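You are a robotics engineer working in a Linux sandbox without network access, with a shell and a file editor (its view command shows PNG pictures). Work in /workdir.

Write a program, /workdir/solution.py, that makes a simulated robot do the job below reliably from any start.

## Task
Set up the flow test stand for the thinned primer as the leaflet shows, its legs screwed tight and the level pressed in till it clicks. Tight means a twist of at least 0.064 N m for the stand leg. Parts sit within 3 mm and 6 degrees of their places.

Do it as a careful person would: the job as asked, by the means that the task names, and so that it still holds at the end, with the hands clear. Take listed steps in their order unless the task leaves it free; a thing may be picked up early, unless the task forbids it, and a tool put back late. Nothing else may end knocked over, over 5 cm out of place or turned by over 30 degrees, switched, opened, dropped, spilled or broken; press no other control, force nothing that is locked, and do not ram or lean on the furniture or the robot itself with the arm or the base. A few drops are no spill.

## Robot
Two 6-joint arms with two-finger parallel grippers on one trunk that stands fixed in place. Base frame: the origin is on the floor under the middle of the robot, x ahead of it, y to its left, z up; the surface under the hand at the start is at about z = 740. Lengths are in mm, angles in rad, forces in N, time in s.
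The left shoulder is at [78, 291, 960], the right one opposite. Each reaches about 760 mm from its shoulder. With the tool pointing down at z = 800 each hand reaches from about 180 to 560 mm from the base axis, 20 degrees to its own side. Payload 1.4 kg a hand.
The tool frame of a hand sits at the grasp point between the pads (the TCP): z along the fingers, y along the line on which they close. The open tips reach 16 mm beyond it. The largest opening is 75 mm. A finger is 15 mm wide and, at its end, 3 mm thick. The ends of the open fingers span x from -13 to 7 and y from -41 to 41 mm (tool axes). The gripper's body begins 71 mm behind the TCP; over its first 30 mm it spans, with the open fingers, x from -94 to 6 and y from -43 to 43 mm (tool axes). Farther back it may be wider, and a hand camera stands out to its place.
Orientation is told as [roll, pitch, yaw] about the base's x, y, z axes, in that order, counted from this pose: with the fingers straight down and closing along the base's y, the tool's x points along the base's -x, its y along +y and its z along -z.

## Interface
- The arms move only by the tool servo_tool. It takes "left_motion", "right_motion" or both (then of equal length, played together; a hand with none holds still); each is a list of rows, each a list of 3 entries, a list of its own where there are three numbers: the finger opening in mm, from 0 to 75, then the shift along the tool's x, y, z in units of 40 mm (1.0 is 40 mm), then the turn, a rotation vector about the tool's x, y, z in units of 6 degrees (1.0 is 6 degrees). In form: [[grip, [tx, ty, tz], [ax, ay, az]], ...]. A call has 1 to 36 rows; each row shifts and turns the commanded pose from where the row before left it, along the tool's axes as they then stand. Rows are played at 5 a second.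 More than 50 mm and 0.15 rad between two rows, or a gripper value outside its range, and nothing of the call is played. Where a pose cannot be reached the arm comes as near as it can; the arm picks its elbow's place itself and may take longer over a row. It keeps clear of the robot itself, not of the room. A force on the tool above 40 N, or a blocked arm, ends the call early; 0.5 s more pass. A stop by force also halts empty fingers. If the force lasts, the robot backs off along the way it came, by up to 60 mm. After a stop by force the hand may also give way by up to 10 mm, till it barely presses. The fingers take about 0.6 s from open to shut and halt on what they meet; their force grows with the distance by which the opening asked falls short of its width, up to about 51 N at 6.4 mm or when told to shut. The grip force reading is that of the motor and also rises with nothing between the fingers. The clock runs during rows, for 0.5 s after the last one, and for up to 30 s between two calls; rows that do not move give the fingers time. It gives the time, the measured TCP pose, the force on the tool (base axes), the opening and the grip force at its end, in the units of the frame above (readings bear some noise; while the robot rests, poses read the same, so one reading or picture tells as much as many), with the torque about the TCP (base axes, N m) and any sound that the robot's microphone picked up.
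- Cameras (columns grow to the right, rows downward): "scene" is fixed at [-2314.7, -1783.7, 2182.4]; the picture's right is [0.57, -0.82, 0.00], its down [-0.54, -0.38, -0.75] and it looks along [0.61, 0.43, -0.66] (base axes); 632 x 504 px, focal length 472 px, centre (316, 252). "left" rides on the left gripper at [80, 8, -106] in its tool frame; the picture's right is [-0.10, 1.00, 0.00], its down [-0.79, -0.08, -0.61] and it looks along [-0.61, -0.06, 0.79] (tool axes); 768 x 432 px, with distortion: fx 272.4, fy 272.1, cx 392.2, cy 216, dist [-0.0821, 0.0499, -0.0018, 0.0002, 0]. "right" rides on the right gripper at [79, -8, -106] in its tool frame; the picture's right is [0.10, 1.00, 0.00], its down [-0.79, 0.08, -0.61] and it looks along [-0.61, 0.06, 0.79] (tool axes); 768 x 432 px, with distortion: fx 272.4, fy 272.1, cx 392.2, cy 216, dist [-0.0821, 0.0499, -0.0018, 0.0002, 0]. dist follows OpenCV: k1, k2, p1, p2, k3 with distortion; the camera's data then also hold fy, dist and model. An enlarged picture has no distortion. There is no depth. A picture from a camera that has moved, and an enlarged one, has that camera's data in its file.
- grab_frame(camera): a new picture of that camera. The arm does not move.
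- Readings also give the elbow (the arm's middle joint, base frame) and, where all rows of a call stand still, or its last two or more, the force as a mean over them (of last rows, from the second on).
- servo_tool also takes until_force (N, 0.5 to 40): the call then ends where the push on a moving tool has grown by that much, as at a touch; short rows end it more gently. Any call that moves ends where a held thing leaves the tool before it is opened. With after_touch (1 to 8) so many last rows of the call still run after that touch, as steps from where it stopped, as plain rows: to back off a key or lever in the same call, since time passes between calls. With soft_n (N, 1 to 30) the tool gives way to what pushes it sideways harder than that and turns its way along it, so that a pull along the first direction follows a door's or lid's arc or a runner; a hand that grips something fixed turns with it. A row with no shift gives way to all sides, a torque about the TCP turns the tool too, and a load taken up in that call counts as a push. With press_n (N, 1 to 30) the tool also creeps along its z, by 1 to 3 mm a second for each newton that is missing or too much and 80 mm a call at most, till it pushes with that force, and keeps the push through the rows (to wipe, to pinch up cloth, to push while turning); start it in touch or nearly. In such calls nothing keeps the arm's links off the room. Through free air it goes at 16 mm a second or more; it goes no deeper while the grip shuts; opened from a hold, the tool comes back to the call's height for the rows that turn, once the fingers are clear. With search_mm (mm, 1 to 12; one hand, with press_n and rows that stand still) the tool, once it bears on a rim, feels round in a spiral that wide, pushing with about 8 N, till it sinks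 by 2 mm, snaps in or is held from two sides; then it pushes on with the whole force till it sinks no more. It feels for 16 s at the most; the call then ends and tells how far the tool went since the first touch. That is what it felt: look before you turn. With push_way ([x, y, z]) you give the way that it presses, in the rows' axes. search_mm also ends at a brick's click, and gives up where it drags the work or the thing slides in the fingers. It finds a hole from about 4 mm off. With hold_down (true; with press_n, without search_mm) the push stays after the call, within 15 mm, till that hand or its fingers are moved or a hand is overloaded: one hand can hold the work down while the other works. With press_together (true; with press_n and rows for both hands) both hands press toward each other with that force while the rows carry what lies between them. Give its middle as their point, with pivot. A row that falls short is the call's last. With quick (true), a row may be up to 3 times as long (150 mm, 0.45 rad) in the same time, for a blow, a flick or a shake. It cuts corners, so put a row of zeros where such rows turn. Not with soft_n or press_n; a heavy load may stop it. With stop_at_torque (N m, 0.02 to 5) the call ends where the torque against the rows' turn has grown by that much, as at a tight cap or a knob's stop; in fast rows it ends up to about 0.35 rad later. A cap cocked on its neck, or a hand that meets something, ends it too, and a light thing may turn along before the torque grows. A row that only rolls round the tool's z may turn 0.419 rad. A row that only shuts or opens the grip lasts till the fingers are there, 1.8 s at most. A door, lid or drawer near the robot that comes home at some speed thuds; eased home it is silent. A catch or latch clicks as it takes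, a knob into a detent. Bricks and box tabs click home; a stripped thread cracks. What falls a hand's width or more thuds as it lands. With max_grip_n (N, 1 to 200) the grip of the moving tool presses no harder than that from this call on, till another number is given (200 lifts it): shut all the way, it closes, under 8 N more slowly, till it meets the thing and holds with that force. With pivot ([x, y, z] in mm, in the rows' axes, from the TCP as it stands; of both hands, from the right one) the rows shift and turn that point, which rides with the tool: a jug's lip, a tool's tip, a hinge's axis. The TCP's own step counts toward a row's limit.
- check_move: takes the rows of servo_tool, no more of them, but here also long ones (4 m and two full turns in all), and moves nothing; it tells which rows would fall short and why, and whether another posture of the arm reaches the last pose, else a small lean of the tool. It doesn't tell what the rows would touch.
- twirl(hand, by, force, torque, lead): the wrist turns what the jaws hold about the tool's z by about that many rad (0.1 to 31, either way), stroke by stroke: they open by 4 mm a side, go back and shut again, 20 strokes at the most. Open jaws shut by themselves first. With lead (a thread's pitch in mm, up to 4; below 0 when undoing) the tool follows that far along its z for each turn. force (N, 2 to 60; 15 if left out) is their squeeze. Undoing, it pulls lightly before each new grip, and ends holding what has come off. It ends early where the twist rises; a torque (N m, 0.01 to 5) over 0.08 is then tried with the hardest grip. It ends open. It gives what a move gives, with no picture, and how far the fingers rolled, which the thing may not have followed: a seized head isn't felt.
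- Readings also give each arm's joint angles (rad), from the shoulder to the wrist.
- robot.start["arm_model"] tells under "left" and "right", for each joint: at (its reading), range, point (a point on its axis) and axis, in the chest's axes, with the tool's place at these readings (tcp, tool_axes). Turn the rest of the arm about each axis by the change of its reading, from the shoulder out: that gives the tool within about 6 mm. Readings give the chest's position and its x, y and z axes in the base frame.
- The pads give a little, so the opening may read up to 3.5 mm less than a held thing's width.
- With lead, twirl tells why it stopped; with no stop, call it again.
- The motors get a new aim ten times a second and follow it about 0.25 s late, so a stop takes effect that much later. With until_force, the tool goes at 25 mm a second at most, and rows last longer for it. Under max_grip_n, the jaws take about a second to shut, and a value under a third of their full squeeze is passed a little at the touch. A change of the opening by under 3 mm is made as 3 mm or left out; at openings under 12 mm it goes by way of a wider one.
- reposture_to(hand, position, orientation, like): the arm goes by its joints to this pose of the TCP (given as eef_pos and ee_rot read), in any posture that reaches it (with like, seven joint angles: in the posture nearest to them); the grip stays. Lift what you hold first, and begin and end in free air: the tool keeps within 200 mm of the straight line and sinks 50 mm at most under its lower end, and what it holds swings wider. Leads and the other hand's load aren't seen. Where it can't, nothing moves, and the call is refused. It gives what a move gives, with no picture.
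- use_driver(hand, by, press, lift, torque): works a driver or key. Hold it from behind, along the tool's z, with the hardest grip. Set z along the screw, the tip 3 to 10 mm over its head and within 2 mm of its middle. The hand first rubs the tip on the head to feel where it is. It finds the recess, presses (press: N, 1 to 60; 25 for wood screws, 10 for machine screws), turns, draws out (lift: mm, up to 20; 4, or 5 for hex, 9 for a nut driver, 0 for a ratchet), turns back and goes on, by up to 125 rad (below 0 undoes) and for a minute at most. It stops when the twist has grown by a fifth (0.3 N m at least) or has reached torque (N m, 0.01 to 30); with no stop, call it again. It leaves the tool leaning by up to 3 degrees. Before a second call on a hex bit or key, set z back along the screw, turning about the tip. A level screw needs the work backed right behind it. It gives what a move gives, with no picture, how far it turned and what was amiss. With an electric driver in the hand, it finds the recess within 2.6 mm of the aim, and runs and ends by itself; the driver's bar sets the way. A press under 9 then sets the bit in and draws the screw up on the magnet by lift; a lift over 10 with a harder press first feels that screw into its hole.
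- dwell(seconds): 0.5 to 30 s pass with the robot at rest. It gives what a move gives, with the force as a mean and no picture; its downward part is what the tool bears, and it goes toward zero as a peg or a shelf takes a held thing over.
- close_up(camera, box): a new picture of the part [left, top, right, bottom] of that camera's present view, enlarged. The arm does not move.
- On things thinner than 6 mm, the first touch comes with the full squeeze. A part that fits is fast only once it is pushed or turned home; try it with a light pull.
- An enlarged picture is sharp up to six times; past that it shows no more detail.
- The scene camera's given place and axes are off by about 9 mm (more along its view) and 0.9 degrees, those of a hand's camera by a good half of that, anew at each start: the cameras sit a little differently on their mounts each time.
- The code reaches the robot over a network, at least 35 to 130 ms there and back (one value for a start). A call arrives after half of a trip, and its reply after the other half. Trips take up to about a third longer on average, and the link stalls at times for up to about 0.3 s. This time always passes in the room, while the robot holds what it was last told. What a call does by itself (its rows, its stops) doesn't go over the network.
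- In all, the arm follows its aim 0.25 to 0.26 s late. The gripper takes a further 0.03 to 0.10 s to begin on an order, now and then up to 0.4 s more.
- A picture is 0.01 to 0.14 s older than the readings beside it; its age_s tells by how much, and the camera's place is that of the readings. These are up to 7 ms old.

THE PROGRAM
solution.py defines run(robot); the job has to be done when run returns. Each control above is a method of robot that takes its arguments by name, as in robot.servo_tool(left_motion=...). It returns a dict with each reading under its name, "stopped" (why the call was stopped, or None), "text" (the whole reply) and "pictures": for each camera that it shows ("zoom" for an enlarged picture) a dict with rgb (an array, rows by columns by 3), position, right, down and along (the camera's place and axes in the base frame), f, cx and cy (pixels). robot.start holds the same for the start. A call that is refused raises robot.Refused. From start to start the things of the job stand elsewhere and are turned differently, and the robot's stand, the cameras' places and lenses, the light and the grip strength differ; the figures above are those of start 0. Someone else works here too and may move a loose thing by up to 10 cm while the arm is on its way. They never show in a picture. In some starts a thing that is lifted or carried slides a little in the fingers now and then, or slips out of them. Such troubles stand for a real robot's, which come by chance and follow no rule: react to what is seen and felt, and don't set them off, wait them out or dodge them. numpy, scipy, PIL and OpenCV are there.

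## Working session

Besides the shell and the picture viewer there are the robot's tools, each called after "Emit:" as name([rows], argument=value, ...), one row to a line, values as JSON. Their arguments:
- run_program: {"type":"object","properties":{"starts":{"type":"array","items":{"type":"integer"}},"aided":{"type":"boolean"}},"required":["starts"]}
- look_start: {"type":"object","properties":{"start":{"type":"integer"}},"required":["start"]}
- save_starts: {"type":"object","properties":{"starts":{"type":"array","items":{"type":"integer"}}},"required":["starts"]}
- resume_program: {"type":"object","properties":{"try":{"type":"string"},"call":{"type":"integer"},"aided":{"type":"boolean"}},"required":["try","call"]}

Start 0 reads:
time: 0.0
left_eef_pos: [290.6, 166.0, 1006.1]
left_ee_rot: [0.005, -0.005, -0.003]
left_contact_force: [-0.5, 0.1, 0.3]
left_moment: [-0.04, 0.0, 0.01]
left_finger_gap: 75.0
left_grip_force: 0.1
left_joint angles: [0.457, 0.129, 0.0, 1.585, 1.426, 1.578, 0.456]
left_elbow: [108.2, 275.9, 1221.9]
right_eef_pos: [318.0, -98.2, 962.7]
right_ee_rot: [0.011, -0.002, 0.005]
right_contact_force: [-0.9, -0.3, -0.4]
right_moment: [-0.02, 0.02, -0.01]
right_finger_gap: 75.0
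right_grip_force: 0.1
right_joint angles: [0.586, 0.346, 0.0, 1.485, 1.304, 1.564, 0.581]
right_elbow: [151.0, -238.9, 1208.2]
chest position: [-0.0, 0.0, 960.0]
chest axes: [[1.0, 0.0, 0.0], [0.0, 1.0, 0.0], [0.0, 0.0, 1.0]]
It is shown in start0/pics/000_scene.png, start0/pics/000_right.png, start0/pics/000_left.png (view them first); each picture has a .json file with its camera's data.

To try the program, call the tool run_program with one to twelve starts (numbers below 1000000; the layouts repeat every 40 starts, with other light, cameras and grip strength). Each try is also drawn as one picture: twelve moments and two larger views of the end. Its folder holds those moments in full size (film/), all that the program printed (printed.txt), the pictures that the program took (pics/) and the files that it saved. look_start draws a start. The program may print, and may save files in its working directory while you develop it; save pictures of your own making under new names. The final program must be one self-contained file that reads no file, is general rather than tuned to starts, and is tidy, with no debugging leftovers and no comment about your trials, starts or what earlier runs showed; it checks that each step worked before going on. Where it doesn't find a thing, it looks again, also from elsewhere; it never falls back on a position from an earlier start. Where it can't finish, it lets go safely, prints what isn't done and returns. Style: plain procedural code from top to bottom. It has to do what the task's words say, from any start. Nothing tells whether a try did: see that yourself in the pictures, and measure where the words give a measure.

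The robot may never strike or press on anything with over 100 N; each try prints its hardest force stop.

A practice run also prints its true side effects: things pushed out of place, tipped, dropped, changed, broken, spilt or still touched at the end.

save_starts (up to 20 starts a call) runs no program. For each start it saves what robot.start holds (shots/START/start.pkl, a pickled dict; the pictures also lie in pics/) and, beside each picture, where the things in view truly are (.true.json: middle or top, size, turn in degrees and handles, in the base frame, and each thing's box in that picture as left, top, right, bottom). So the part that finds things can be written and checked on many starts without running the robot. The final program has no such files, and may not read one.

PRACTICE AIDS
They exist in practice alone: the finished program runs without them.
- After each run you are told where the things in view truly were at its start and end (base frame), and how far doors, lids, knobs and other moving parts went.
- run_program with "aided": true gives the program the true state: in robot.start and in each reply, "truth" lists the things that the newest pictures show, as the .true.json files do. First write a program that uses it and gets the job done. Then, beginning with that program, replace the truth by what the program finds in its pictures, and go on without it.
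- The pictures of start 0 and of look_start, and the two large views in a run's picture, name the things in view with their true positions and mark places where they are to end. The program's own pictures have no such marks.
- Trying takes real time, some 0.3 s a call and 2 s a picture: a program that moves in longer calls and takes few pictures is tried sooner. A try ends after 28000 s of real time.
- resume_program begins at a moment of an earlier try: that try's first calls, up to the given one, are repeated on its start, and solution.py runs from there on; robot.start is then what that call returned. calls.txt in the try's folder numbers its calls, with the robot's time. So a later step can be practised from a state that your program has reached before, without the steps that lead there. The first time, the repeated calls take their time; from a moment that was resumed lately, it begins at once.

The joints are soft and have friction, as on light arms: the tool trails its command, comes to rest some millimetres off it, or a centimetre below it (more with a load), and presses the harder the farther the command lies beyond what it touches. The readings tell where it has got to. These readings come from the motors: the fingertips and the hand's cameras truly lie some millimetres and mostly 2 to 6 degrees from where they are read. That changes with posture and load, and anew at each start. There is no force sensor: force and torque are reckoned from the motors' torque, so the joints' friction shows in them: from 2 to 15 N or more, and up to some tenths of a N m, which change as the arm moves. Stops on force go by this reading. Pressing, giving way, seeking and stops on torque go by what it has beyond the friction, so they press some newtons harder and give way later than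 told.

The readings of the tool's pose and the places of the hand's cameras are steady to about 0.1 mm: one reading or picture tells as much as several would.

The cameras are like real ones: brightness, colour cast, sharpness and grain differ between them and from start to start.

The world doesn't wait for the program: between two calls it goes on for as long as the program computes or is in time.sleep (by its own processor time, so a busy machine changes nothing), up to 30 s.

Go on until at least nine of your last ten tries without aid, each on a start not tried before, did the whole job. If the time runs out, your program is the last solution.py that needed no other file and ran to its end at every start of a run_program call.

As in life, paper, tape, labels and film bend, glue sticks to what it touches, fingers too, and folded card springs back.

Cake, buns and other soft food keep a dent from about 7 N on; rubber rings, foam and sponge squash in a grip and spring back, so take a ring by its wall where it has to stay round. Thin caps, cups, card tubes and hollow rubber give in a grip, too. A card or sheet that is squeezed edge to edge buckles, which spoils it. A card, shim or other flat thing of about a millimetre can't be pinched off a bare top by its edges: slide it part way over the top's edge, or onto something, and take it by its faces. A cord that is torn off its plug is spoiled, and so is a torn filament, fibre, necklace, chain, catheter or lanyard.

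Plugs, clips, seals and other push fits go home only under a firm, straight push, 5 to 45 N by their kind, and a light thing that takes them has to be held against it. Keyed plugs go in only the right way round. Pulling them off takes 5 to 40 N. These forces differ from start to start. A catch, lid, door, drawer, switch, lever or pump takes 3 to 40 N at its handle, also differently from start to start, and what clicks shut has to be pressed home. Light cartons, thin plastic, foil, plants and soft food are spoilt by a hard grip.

```bash
cd /workdir; ls -laR . | head -50; cat start0/pics/*.json; nproc; free -g; python3 -c "import cv2, scipy, numpy; print(cv2.__version__, scipy.__version__, numpy.__version__)"
```

```text
.:
total 16
drwxr-xr-x  4 agent agent 4096 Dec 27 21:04 .
drwxr-xr-x 22 root  root  4096 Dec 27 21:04 ..
drwxr-xr-x  2 agent agent 4096 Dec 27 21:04 pics
drwxr-xr-x  3 agent agent 4096 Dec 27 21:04 start0

./pics:
total 8
drwxr-xr-x 2 agent agent 4096 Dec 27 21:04 .
drwxr-xr-x 4 agent agent 4096 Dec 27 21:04 ..

./start0:
total 12
drwxr-xr-x 3 agent agent 4096 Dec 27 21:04 .
drwxr-xr-x 4 agent agent 4096 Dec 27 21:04 ..
drwxr-xr-x 2 agent agent 4096 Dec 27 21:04 pics

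./start0/pics:
total 1416
drwxr-xr-x 2 agent agent   4096 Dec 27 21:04 .
drwxr-xr-x 3 agent agent   4096 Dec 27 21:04 ..
-rw-r--r-- 1 agent agent    276 Jan  1  1970 000_left.json
-rw-r--r-- 1 agent agent 412371 Jan  1  1970 000_left.png
-rw-r--r-- 1 agent agent    275 Jan  1  1970 000_right.json
-rw-r--r-- 1 agent agent 415416 Jan  1  1970 000_right.png
-rw-r--r-- 1 agent agent    200 Jan  1  1970 000_scene.json
-rw-r--r-- 1 agent agent 597761 Jan  1  1970 000_scene.png
{"position": [210.5, 173.7, 1112.0], "right": [0.1013, 0.9948, 0.0054], "down": [0.7834, -0.0832, 0.6159], "along": [0.6132, -0.0581, -0.7878], "f": 272.4, "cx": 392.2, "cy": 216.0, "fy": 272.1, "dist": [-0.0821, 0.0499, -0.0018, 0.0002, 0], "model": "radial", "age_s": 0.093}{"position": [237.6, -107.1, 1068.9], "right": [-0.102, 0.9948, 0.0102], "down": [0.7864, 0.0743, 0.6132], "along": [0.6092, 0.0706, -0.7898], "f": 272.4, "cx": 392.2, "cy": 216.0, "fy": 272.1, "dist": [-0.0821, 0.0499, -0.0018, 0.0002, 0], "model": "radial", "age_s": 0.093}{"position": [-2314.7, -1783.7, 2182.4], "right": [0.5737, -0.8191, 0.0], "down": [-0.5434, -0.3805, -0.7483], "along": [0.6129, 0.4293, -0.6634], "f": 472.0, "cx": 316.0, "cy": 252.0, "age_s": 0.086}2
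               total        used        free      shared  buff/cache   available
Mem:               3           0           3           0           0           3
Swap:              0           0           0
4.12.0 1.16.1 2.3.5
```

View /workdir/start0/pics/000_scene.png

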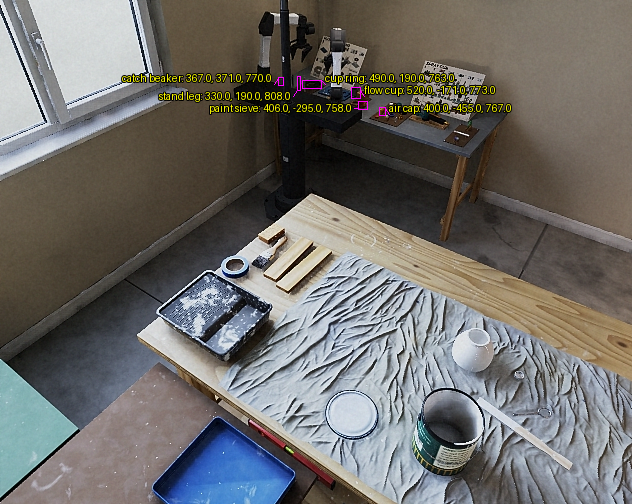

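View /workdir/start0/pics/000_right.png

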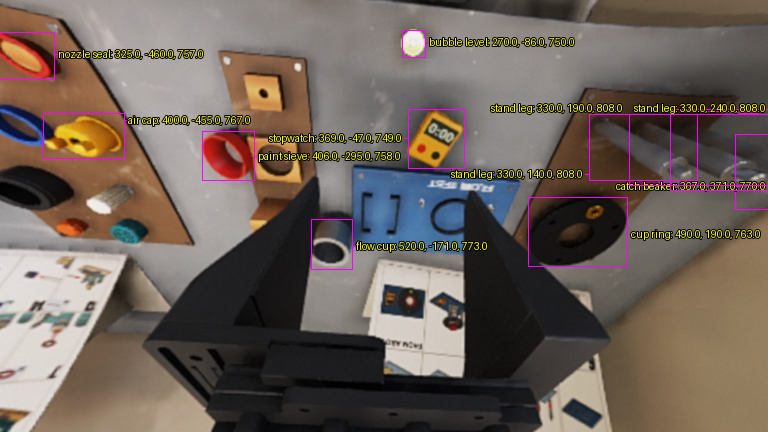

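View /workdir/start0/pics/000_left.png

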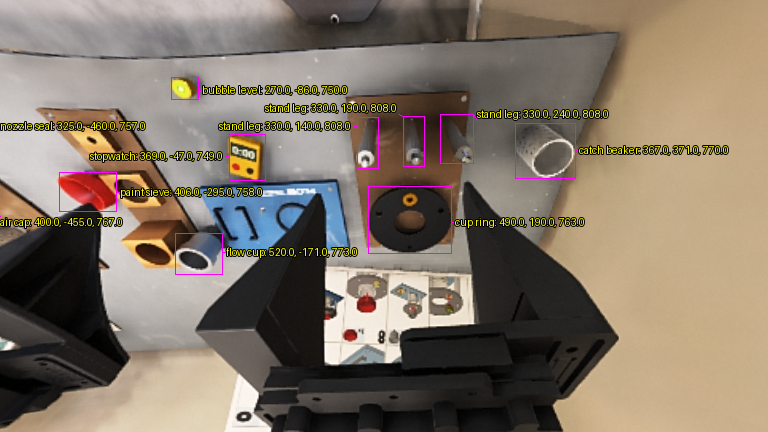

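Emit:
save_starts(starts=[0,1,2,3,4,5,6,7,8,9,10,11,12,13,14,15,16,17,18,19])

```text
shots/0: start.pkl, pics/000_scene.true.json, pics/000_right.true.json, pics/000_left.true.json
shots/1: start.pkl, pics/000_scene.true.json, pics/000_right.true.json, pics/000_left.true.json
shots/2: start.pkl, pics/000_scene.true.json, pics/000_right.true.json, pics/000_left.true.json
shots/3: start.pkl, pics/000_scene.true.json, pics/000_right.true.json, pics/000_left.true.json
shots/4: start.pkl, pics/000_scene.true.json, pics/000_right.true.json, pics/000_left.true.json
shots/5: start.pkl, pics/000_scene.true.json, pics/000_right.true.json, pics/000_left.true.json
shots/6: start.pkl, pics/000_scene.true.json, pics/000_right.true.json, pics/000_left.true.json
shots/7: start.pkl, pics/000_scene.true.json, pics/000_right.true.json, pics/000_left.true.json
shots/8: start.pkl, pics/000_scene.true.json, pics/000_right.true.json, pics/000_left.true.json
shots/9: start.pkl, pics/000_scene.true.json, pics/000_right.true.json, pics/000_left.true.json
shots/10: start.pkl, pics/000_scene.true.json, pics/000_right.true.json, pics/000_left.true.json
shots/11: start.pkl, pics/000_scene.true.json, pics/000_right.true.json, pics/000_left.true.json
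shots/12: start.pkl, pics/000_scene.true.json, pics/000_right.true.json, pics/000_left.true.json
shots/13: start.pkl, pics/000_scene.true.json, pics/000_right.true.json, pics/000_left.true.json
shots/14: start.pkl, pics/000_scene.true.json, pics/000_right.true.json, pics/000_left.true.json
shots/15: start.pkl, pics/000_scene.true.json, pics/000_right.true.json, pics/000_left.true.json
shots/16: start.pkl, pics/000_scene.true.json, pics/000_right.true.json, pics/000_left.true.json
shots/17: start.pkl, pics/000_scene.true.json, pics/000_right.true.json, pics/000_left.true.json
shots/18: start.pkl, pics/000_scene.true.json, pics/000_right.true.json, pics/000_left.true.json
shots/19: start.pkl, pics/000_scene.true.json, pics/000_right.true.json, pics/000_left.true.json
```

Emit:
look_start(start=1)

```text
time: 0.0
left_eef_pos: [312.1, 115.0, 962.6]
left_ee_rot: [-0.007, 0.002, -0.002]
left_contact_force: [0.1, -0.2, -0.3]
left_moment: [0.04, 0.01, -0.01]
left_finger_gap: 74.9
left_grip_force: 0.0
left_joint angles: [0.557, 0.297, 0.0, 1.553, 1.292, 1.564, 0.553]
left_elbow: [141.8, 248.9, 1213.0]
right_eef_pos: [250.1, -106.3, 1017.9]
right_ee_rot: [0.009, 0.002, 0.005]
right_contact_force: [-0.3, -0.8, -0.7]
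right_moment: [0.01, -0.03, -0.03]
right_finger_gap: 74.9
right_grip_force: 0.0
right_joint angles: [0.688, 0.126, 0.0, 1.541, 1.471, 1.562, 0.681]
right_elbow: [101.0, -265.9, 1222.0]
chest position: [-0.1, 0.1, 960.1]
chest axes: [[1.0, 0.0004, 0.0], [-0.0004, 1.0, 0.0], [0.0, 0.0, 1.0]]
pictures: runs/002_start1/pics/000_scene.png, runs/002_start1/pics/000_right.png, runs/002_start1/pics/000_left.png
```

```bash
cd /workdir; for f in shots/0/pics/*.true.json; do echo $f; cat $f; echo; done; python3 -c "
import pickle
d=pickle.load(open('shots/0/start.pkl','rb'))
for k,v in d.items():
    if k!='pictures': print(k, v)
for k,v in d['pictures'].items(): print(k, {a:(b if a!='rgb' else b.shape) for a,b in v.items()})
"
```

```text
shots/0/pics/000_left.true.json
{"time_s": 0.0, "things": [{"name": "catch beaker", "centre": [367.0, 371.0, 770.0], "size": [52.0, 52.0, 60.0], "yaw": -125.0, "tilt": 0, "foot_top_z": [740.0, 800.0], "box": [515, 123, 575, 178]}, {"name": "cup ring", "centre": [490.0, 190.0, 763.0], "size": [136.0, 136.0, 11.0], "yaw": -90.0, "tilt": 0, "foot_top_z": [758.0, 769.0], "box": [368, 186, 451, 253]}, {"name": "flow cup", "centre": [520.0, -171.0, 773.0], "size": [58.0, 58.0, 66.0], "yaw": 72.0, "tilt": 0, "foot_top_z": [740.0, 806.0], "box": [175, 233, 222, 274]}, {"name": "paint sieve", "centre": [406.0, -295.0, 758.0], "size": [58.0, 58.0, 28.0], "yaw": 61.0, "tilt": 13, "foot_top_z": [736.0, 781.0], "box": [59, 172, 116, 211]}, {"name": "stopwatch", "centre": [369.0, -47.0, 749.0], "size": [44.0, 60.0, 18.0], "yaw": 68.0, "tilt": 0, "foot_top_z": [740.0, 758.0], "box": [229, 134, 265, 180]}, {"name": "stand leg", "centre": [330.0, 240.0, 808.0], "size": [18.0, 18.0, 124.0], "yaw": -90.0, "tilt": 0, "foot_top_z": [746.0, 870.0], "box": [440, 114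, 473, 163]}, {"name": "stand leg", "centre": [330.0, 190.0, 808.0], "size": [18.0, 18.0, 124.0], "yaw": -90.0, "tilt": 0, "foot_top_z": [746.0, 870.0], "box": [403, 116, 424, 166]}, {"name": "stand leg", "centre": [330.0, 140.0, 808.0], "size": [18.0, 18.0, 124.0], "yaw": -90.0, "tilt": 0, "foot_top_z": [746.0, 870.0], "box": [357, 117, 378, 168]}, {"name": "bubble level", "centre": [270.0, -86.0, 750.0], "size": [22.0, 22.0, 21.0], "yaw": 101.0, "tilt": 0, "foot_top_z": [740.0, 761.0], "box": [171, 77, 198, 99]}, {"name": "air cap", "centre": [400.0, -455.0, 767.0], "size": [41.0, 40.0, 42.0], "yaw": -90.0, "tilt": 0, "foot_top_z": [746.0, 788.0], "box": [-126, 168, -7, 207]}, {"name": "nozzle seal", "centre": [325.0, -460.0, 757.0], "size": [32.0, 30.0, 4.0], "yaw": -90.0, "tilt": 0, "foot_top_z": [755.0, 759.0], "box": [-227, 108, -129, 144]}]}
shots/0/pics/000_right.true.json
{"time_s": 0.0, "things": [{"name": "catch beaker", "centre": [367.0, 371.0, 770.0], "size": [52.0, 52.0, 60.0], "yaw": -125.0, "tilt": 0, "foot_top_z": [740.0, 800.0], "box": [735, 134, 927, 209]}, {"name": "cup ring", "centre": [490.0, 190.0, 763.0], "size": [136.0, 136.0, 11.0], "yaw": -90.0, "tilt": 0, "foot_top_z": [758.0, 769.0], "box": [528, 197, 627, 266]}, {"name": "flow cup", "centre": [520.0, -171.0, 773.0], "size": [58.0, 58.0, 66.0], "yaw": 72.0, "tilt": 0, "foot_top_z": [740.0, 806.0], "box": [311, 219, 352, 269]}, {"name": "paint sieve", "centre": [406.0, -295.0, 758.0], "size": [58.0, 58.0, 28.0], "yaw": 61.0, "tilt": 13, "foot_top_z": [736.0, 781.0], "box": [202, 131, 254, 180]}, {"name": "stopwatch", "centre": [369.0, -47.0, 749.0], "size": [44.0, 60.0, 18.0], "yaw": 68.0, "tilt": 0, "foot_top_z": [740.0, 758.0], "box": [408, 109, 464, 168]}, {"name": "stand leg", "centre": [330.0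, 240.0, 808.0], "size": [18.0, 18.0, 124.0], "yaw": -90.0, "tilt": 0, "foot_top_z": [746.0, 870.0], "box": [670, 109, 870, 190]}, {"name": "stand leg", "centre": [330.0, 190.0, 808.0], "size": [18.0, 18.0, 124.0], "yaw": -90.0, "tilt": 0, "foot_top_z": [746.0, 870.0], "box": [629, 114, 772, 185]}, {"name": "stand leg", "centre": [330.0, 140.0, 808.0], "size": [18.0, 18.0, 124.0], "yaw": -90.0, "tilt": 0, "foot_top_z": [746.0, 870.0], "box": [589, 114, 697, 180]}, {"name": "bubble level", "centre": [270.0, -86.0, 750.0], "size": [22.0, 22.0, 21.0], "yaw": 101.0, "tilt": 0, "foot_top_z": [740.0, 761.0], "box": [402, 30, 425, 57]}, {"name": "air cap", "centre": [400.0, -455.0, 767.0], "size": [41.0, 40.0, 42.0], "yaw": -90.0, "tilt": 0, "foot_top_z": [746.0, 788.0], "box": [43, 113, 124, 158]}, {"name": "nozzle seal", "centre": [325.0, -460.0, 757.0], "size": [32.0, 30.0, 4.0], "yaw": -90.0, "tilt": 0, "foot_top_z": [755.0, 759.0], "box": [-13, 32, 54, 79]}]}
shots/0/pics/000_scene.true.json
{"time_s": 0.0, "things": [{"name": "catch beaker", "centre": [367.0, 371.0, 770.0], "size": [52.0, 52.0, 60.0], "yaw": -125.0, "tilt": 0, "foot_top_z": [740.0, 800.0], "box": [278, 77, 283, 85]}, {"name": "cup ring", "centre": [490.0, 190.0, 763.0], "size": [136.0, 136.0, 11.0], "yaw": -90.0, "tilt": 0, "foot_top_z": [758.0, 769.0], "box": [302, 80, 321, 88]}, {"name": "flow cup", "centre": [520.0, -171.0, 773.0], "size": [58.0, 58.0, 66.0], "yaw": 72.0, "tilt": 0, "foot_top_z": [740.0, 806.0], "box": [351, 87, 360, 98]}, {"name": "paint sieve", "centre": [406.0, -295.0, 758.0], "size": [58.0, 58.0, 28.0], "yaw": 61.0, "tilt": 13, "foot_top_z": [736.0, 781.0], "box": [358, 101, 367, 109]}, {"name": "stopwatch", "centre": [369.0, -47.0, 749.0], "size": [44.0, 60.0, 18.0], "yaw": 68.0,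 "tilt": 0, "foot_top_z": [740.0, 758.0]}, {"name": "stand leg", "centre": [330.0, 240.0, 808.0], "size": [18.0, 18.0, 124.0], "yaw": -90.0, "tilt": 0, "foot_top_z": [746.0, 870.0]}, {"name": "stand leg", "centre": [330.0, 190.0, 808.0], "size": [18.0, 18.0, 124.0], "yaw": -90.0, "tilt": 0, "foot_top_z": [746.0, 870.0], "box": [297, 76, 300, 90]}, {"name": "stand leg", "centre": [330.0, 140.0, 808.0], "size": [18.0, 18.0, 124.0], "yaw": -90.0, "tilt": 0, "foot_top_z": [746.0, 870.0]}, {"name": "bubble level", "centre": [270.0, -86.0, 750.0], "size": [22.0, 22.0, 21.0], "yaw": 101.0, "tilt": 0, "foot_top_z": [740.0, 761.0]}, {"name": "air cap", "centre": [400.0, -455.0, 767.0], "size": [41.0, 40.0, 42.0], "yaw": -90.0, "tilt": 0, "foot_top_z": [746.0, 788.0], "box": [379, 107, 385, 115]}, {"name": "nozzle seal", "centre": [325.0, -460.0, 757.0], "size": [32.0, 30.0, 4.0], "yaw": -90.0, "tilt": 0, "foot_top_z": [755.0, 759.0]}]}
stopped None
text time: 0.0
left_eef_pos: [290.6, 166.0, 1006.1]
left_ee_rot: [0.005, -0.005, -0.003]
left_contact_force: [-0.5, 0.1, 0.3]
left_moment: [-0.04, 0.0, 0.01]
left_finger_gap: 75.0
left_grip_force: 0.1
left_joint angles: [0.457, 0.129, 0.0, 1.585, 1.426, 1.578, 0.456]
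left_elbow: [108.2, 275.9, 1221.9]
right_eef_pos: [318.0, -98.2, 962.7]
right_ee_rot: [0.011, -0.002, 0.005]
right_contact_force: [-0.9, -0.3, -0.4]
right_moment: [-0.02, 0.02, -0.01]
right_finger_gap: 75.0
right_grip_force: 0.1
right_joint angles: [0.586, 0.346, 0.0, 1.485, 1.304, 1.564, 0.581]
right_elbow: [151.0, -238.9, 1208.2]
chest position: [-0.0, 0.0, 960.0]
chest axes: [[1.0, 0.0, 0.0], [0.0, 1.0, 0.0], [0.0, 0.0, 1.0]]
time 0.0
left_eef_pos [290.6, 166.0, 1006.1]
left_ee_rot [0.005, -0.005, -0.003]
left_contact_force [-0.5, 0.1, 0.3]
left_moment [-0.04, 0.0, 0.01]
left_finger_gap 75.0
left_grip_force 0.1
left_joint angles [0.457, 0.129, 0.0, 1.585, 1.426, 1.578, 0.456]
left_elbow [108.2, 275.9, 1221.9]
right_eef_pos [318.0, -98.2, 962.7]
right_ee_rot [0.011, -0.002, 0.005]
right_contact_force [-0.9, -0.3, -0.4]
right_moment [-0.02, 0.02, -0.01]
right_finger_gap 75.0
right_grip_force 0.1
right_joint angles [0.586, 0.346, 0.0, 1.485, 1.304, 1.564, 0.581]
right_elbow [151.0, -238.9, 1208.2]
chest position [-0.0, 0.0, 960.0]
chest axes [[1.0, 0.0, 0.0], [0.0, 1.0, 0.0], [0.0, 0.0, 1.0]]
arm_model {'left': {'at': [0.45797, 0.12846, 0.0, 1.58424, 1.42576, 1.57725, 0.45501], 'range': [[-2.58309, 3.01942], [-1.53589, 2.05949], [0.0, 0.0], [0.03491, 3.05433], [-1.53589, 1.53589], [0.03491, 3.10669], [-2.05949, 2.05949]], 'point': [[60.0, 300.0, -40.9], [77.9, 291.1, 0.0], [77.9, 291.1, 0.0], [108.3, 276.2, 261.8], [333.4, 165.2, 286.6], [369.1, 147.7, 212.7], [333.8, 165.3, 177.3]], 'axis': [[0.0, 0.0, -1.0], [0.4421, 0.897, 0.0], [0.0, 0.0, 0.0], [0.4421, 0.897, 0.0], [0.4421, 0.897, 0.0], [0.897, -0.4421, 0.0031], [-0.0056, -0.0044, 1.0]], 'slides': [False, False, False, False, False, False, False], 'tcp': [290.6, 166.0, 46.0], 'tool_axes': [[-1.0, 0.003, -0.0056], [0.0029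, 1.0, 0.0044], [0.0056, 0.0044, -1.0]]}, 'right': {'at': [0.58591, 0.3461, 0.0, 1.48562, 1.30341, 1.56347, 0.58067], 'range': [[-2.58309, 3.01942], [-1.53589, 2.05949], [0.0, 0.0], [0.03491, 3.05433], [-1.53589, 1.53589], [0.03491, 3.10669], [-2.05949, 2.05949]], 'point': [[60.0, -300.0, -40.9], [76.6, -288.9, 0.0], [76.6, -288.9, 0.0], [151.3, -239.4, 248.3], [361.4, -99.9, 243.1], [394.7, -77.8, 169.4], [361.9, -99.3, 133.8]], 'axis': [[0.0, 0.0, 1.0], [-0.553, 0.8332, 0.0], [0.0, 0.0, 0.0], [-0.553, 0.8332, 0.0], [-0.553, 0.8332, 0.0], [-0.8332, -0.553, -0.0065], [0.0013, 0.0098, -1.0]], 'slides': [False, False, False, False, False, False, False], 'tcp': [318.0, -98.3, 2.8], 'tool_axes': [[-1.0, -0.0054, -0.0014], [-0.0054, 0.9999, 0.0098], [0.0013, 0.0098, -1.0]]}}
scene {'position': array([-2314.7, -1783.7,  2182.4]), 'right': array([ 0.5737, -0.8191,  0.    ]), 'down': array([-0.5434, -0.3805, -0.7483]), 'along': array([ 0.6129,  0.4293, -0.6634]), 'f': 472.0, 'cx': 316.0, 'cy': 252.0, 'age_s': 0.086, 'rgb': (504, 632, 3)}
right {'position': array([ 237.6, -107.1, 1068.9]), 'right': array([-0.102 ,  0.9948,  0.0102]), 'down': array([0.7864, 0.0743, 0.6132]), 'along': array([ 0.6092,  0.0706, -0.7898]), 'f': 272.4, 'cx': 392.2, 'cy': 216.0, 'fy': 272.1, 'dist': array([-0.0821,  0.0499, -0.0018,  0.0002,  0.    ]), 'model': 'radial', 'age_s': 0.093, 'rgb': (432, 768, 3)}
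left {'position': array([ 210.5,  173.7, 1112. ]), 'right': array([0.1013, 0.9948, 0.0054]), 'down': array([ 0.7834, -0.0832,  0.6159]), 'along': array([ 0.6132, -0.0581, -0.7878]), 'f': 272.4, 'cx': 392.2, 'cy': 216.0, 'fy': 272.1, 'dist': array([-0.0821,  0.0499, -0.0018,  0.0002,  0.    ]), 'model': 'radial', 'age_s': 0.093, 'rgb': (432, 768, 3)}
```

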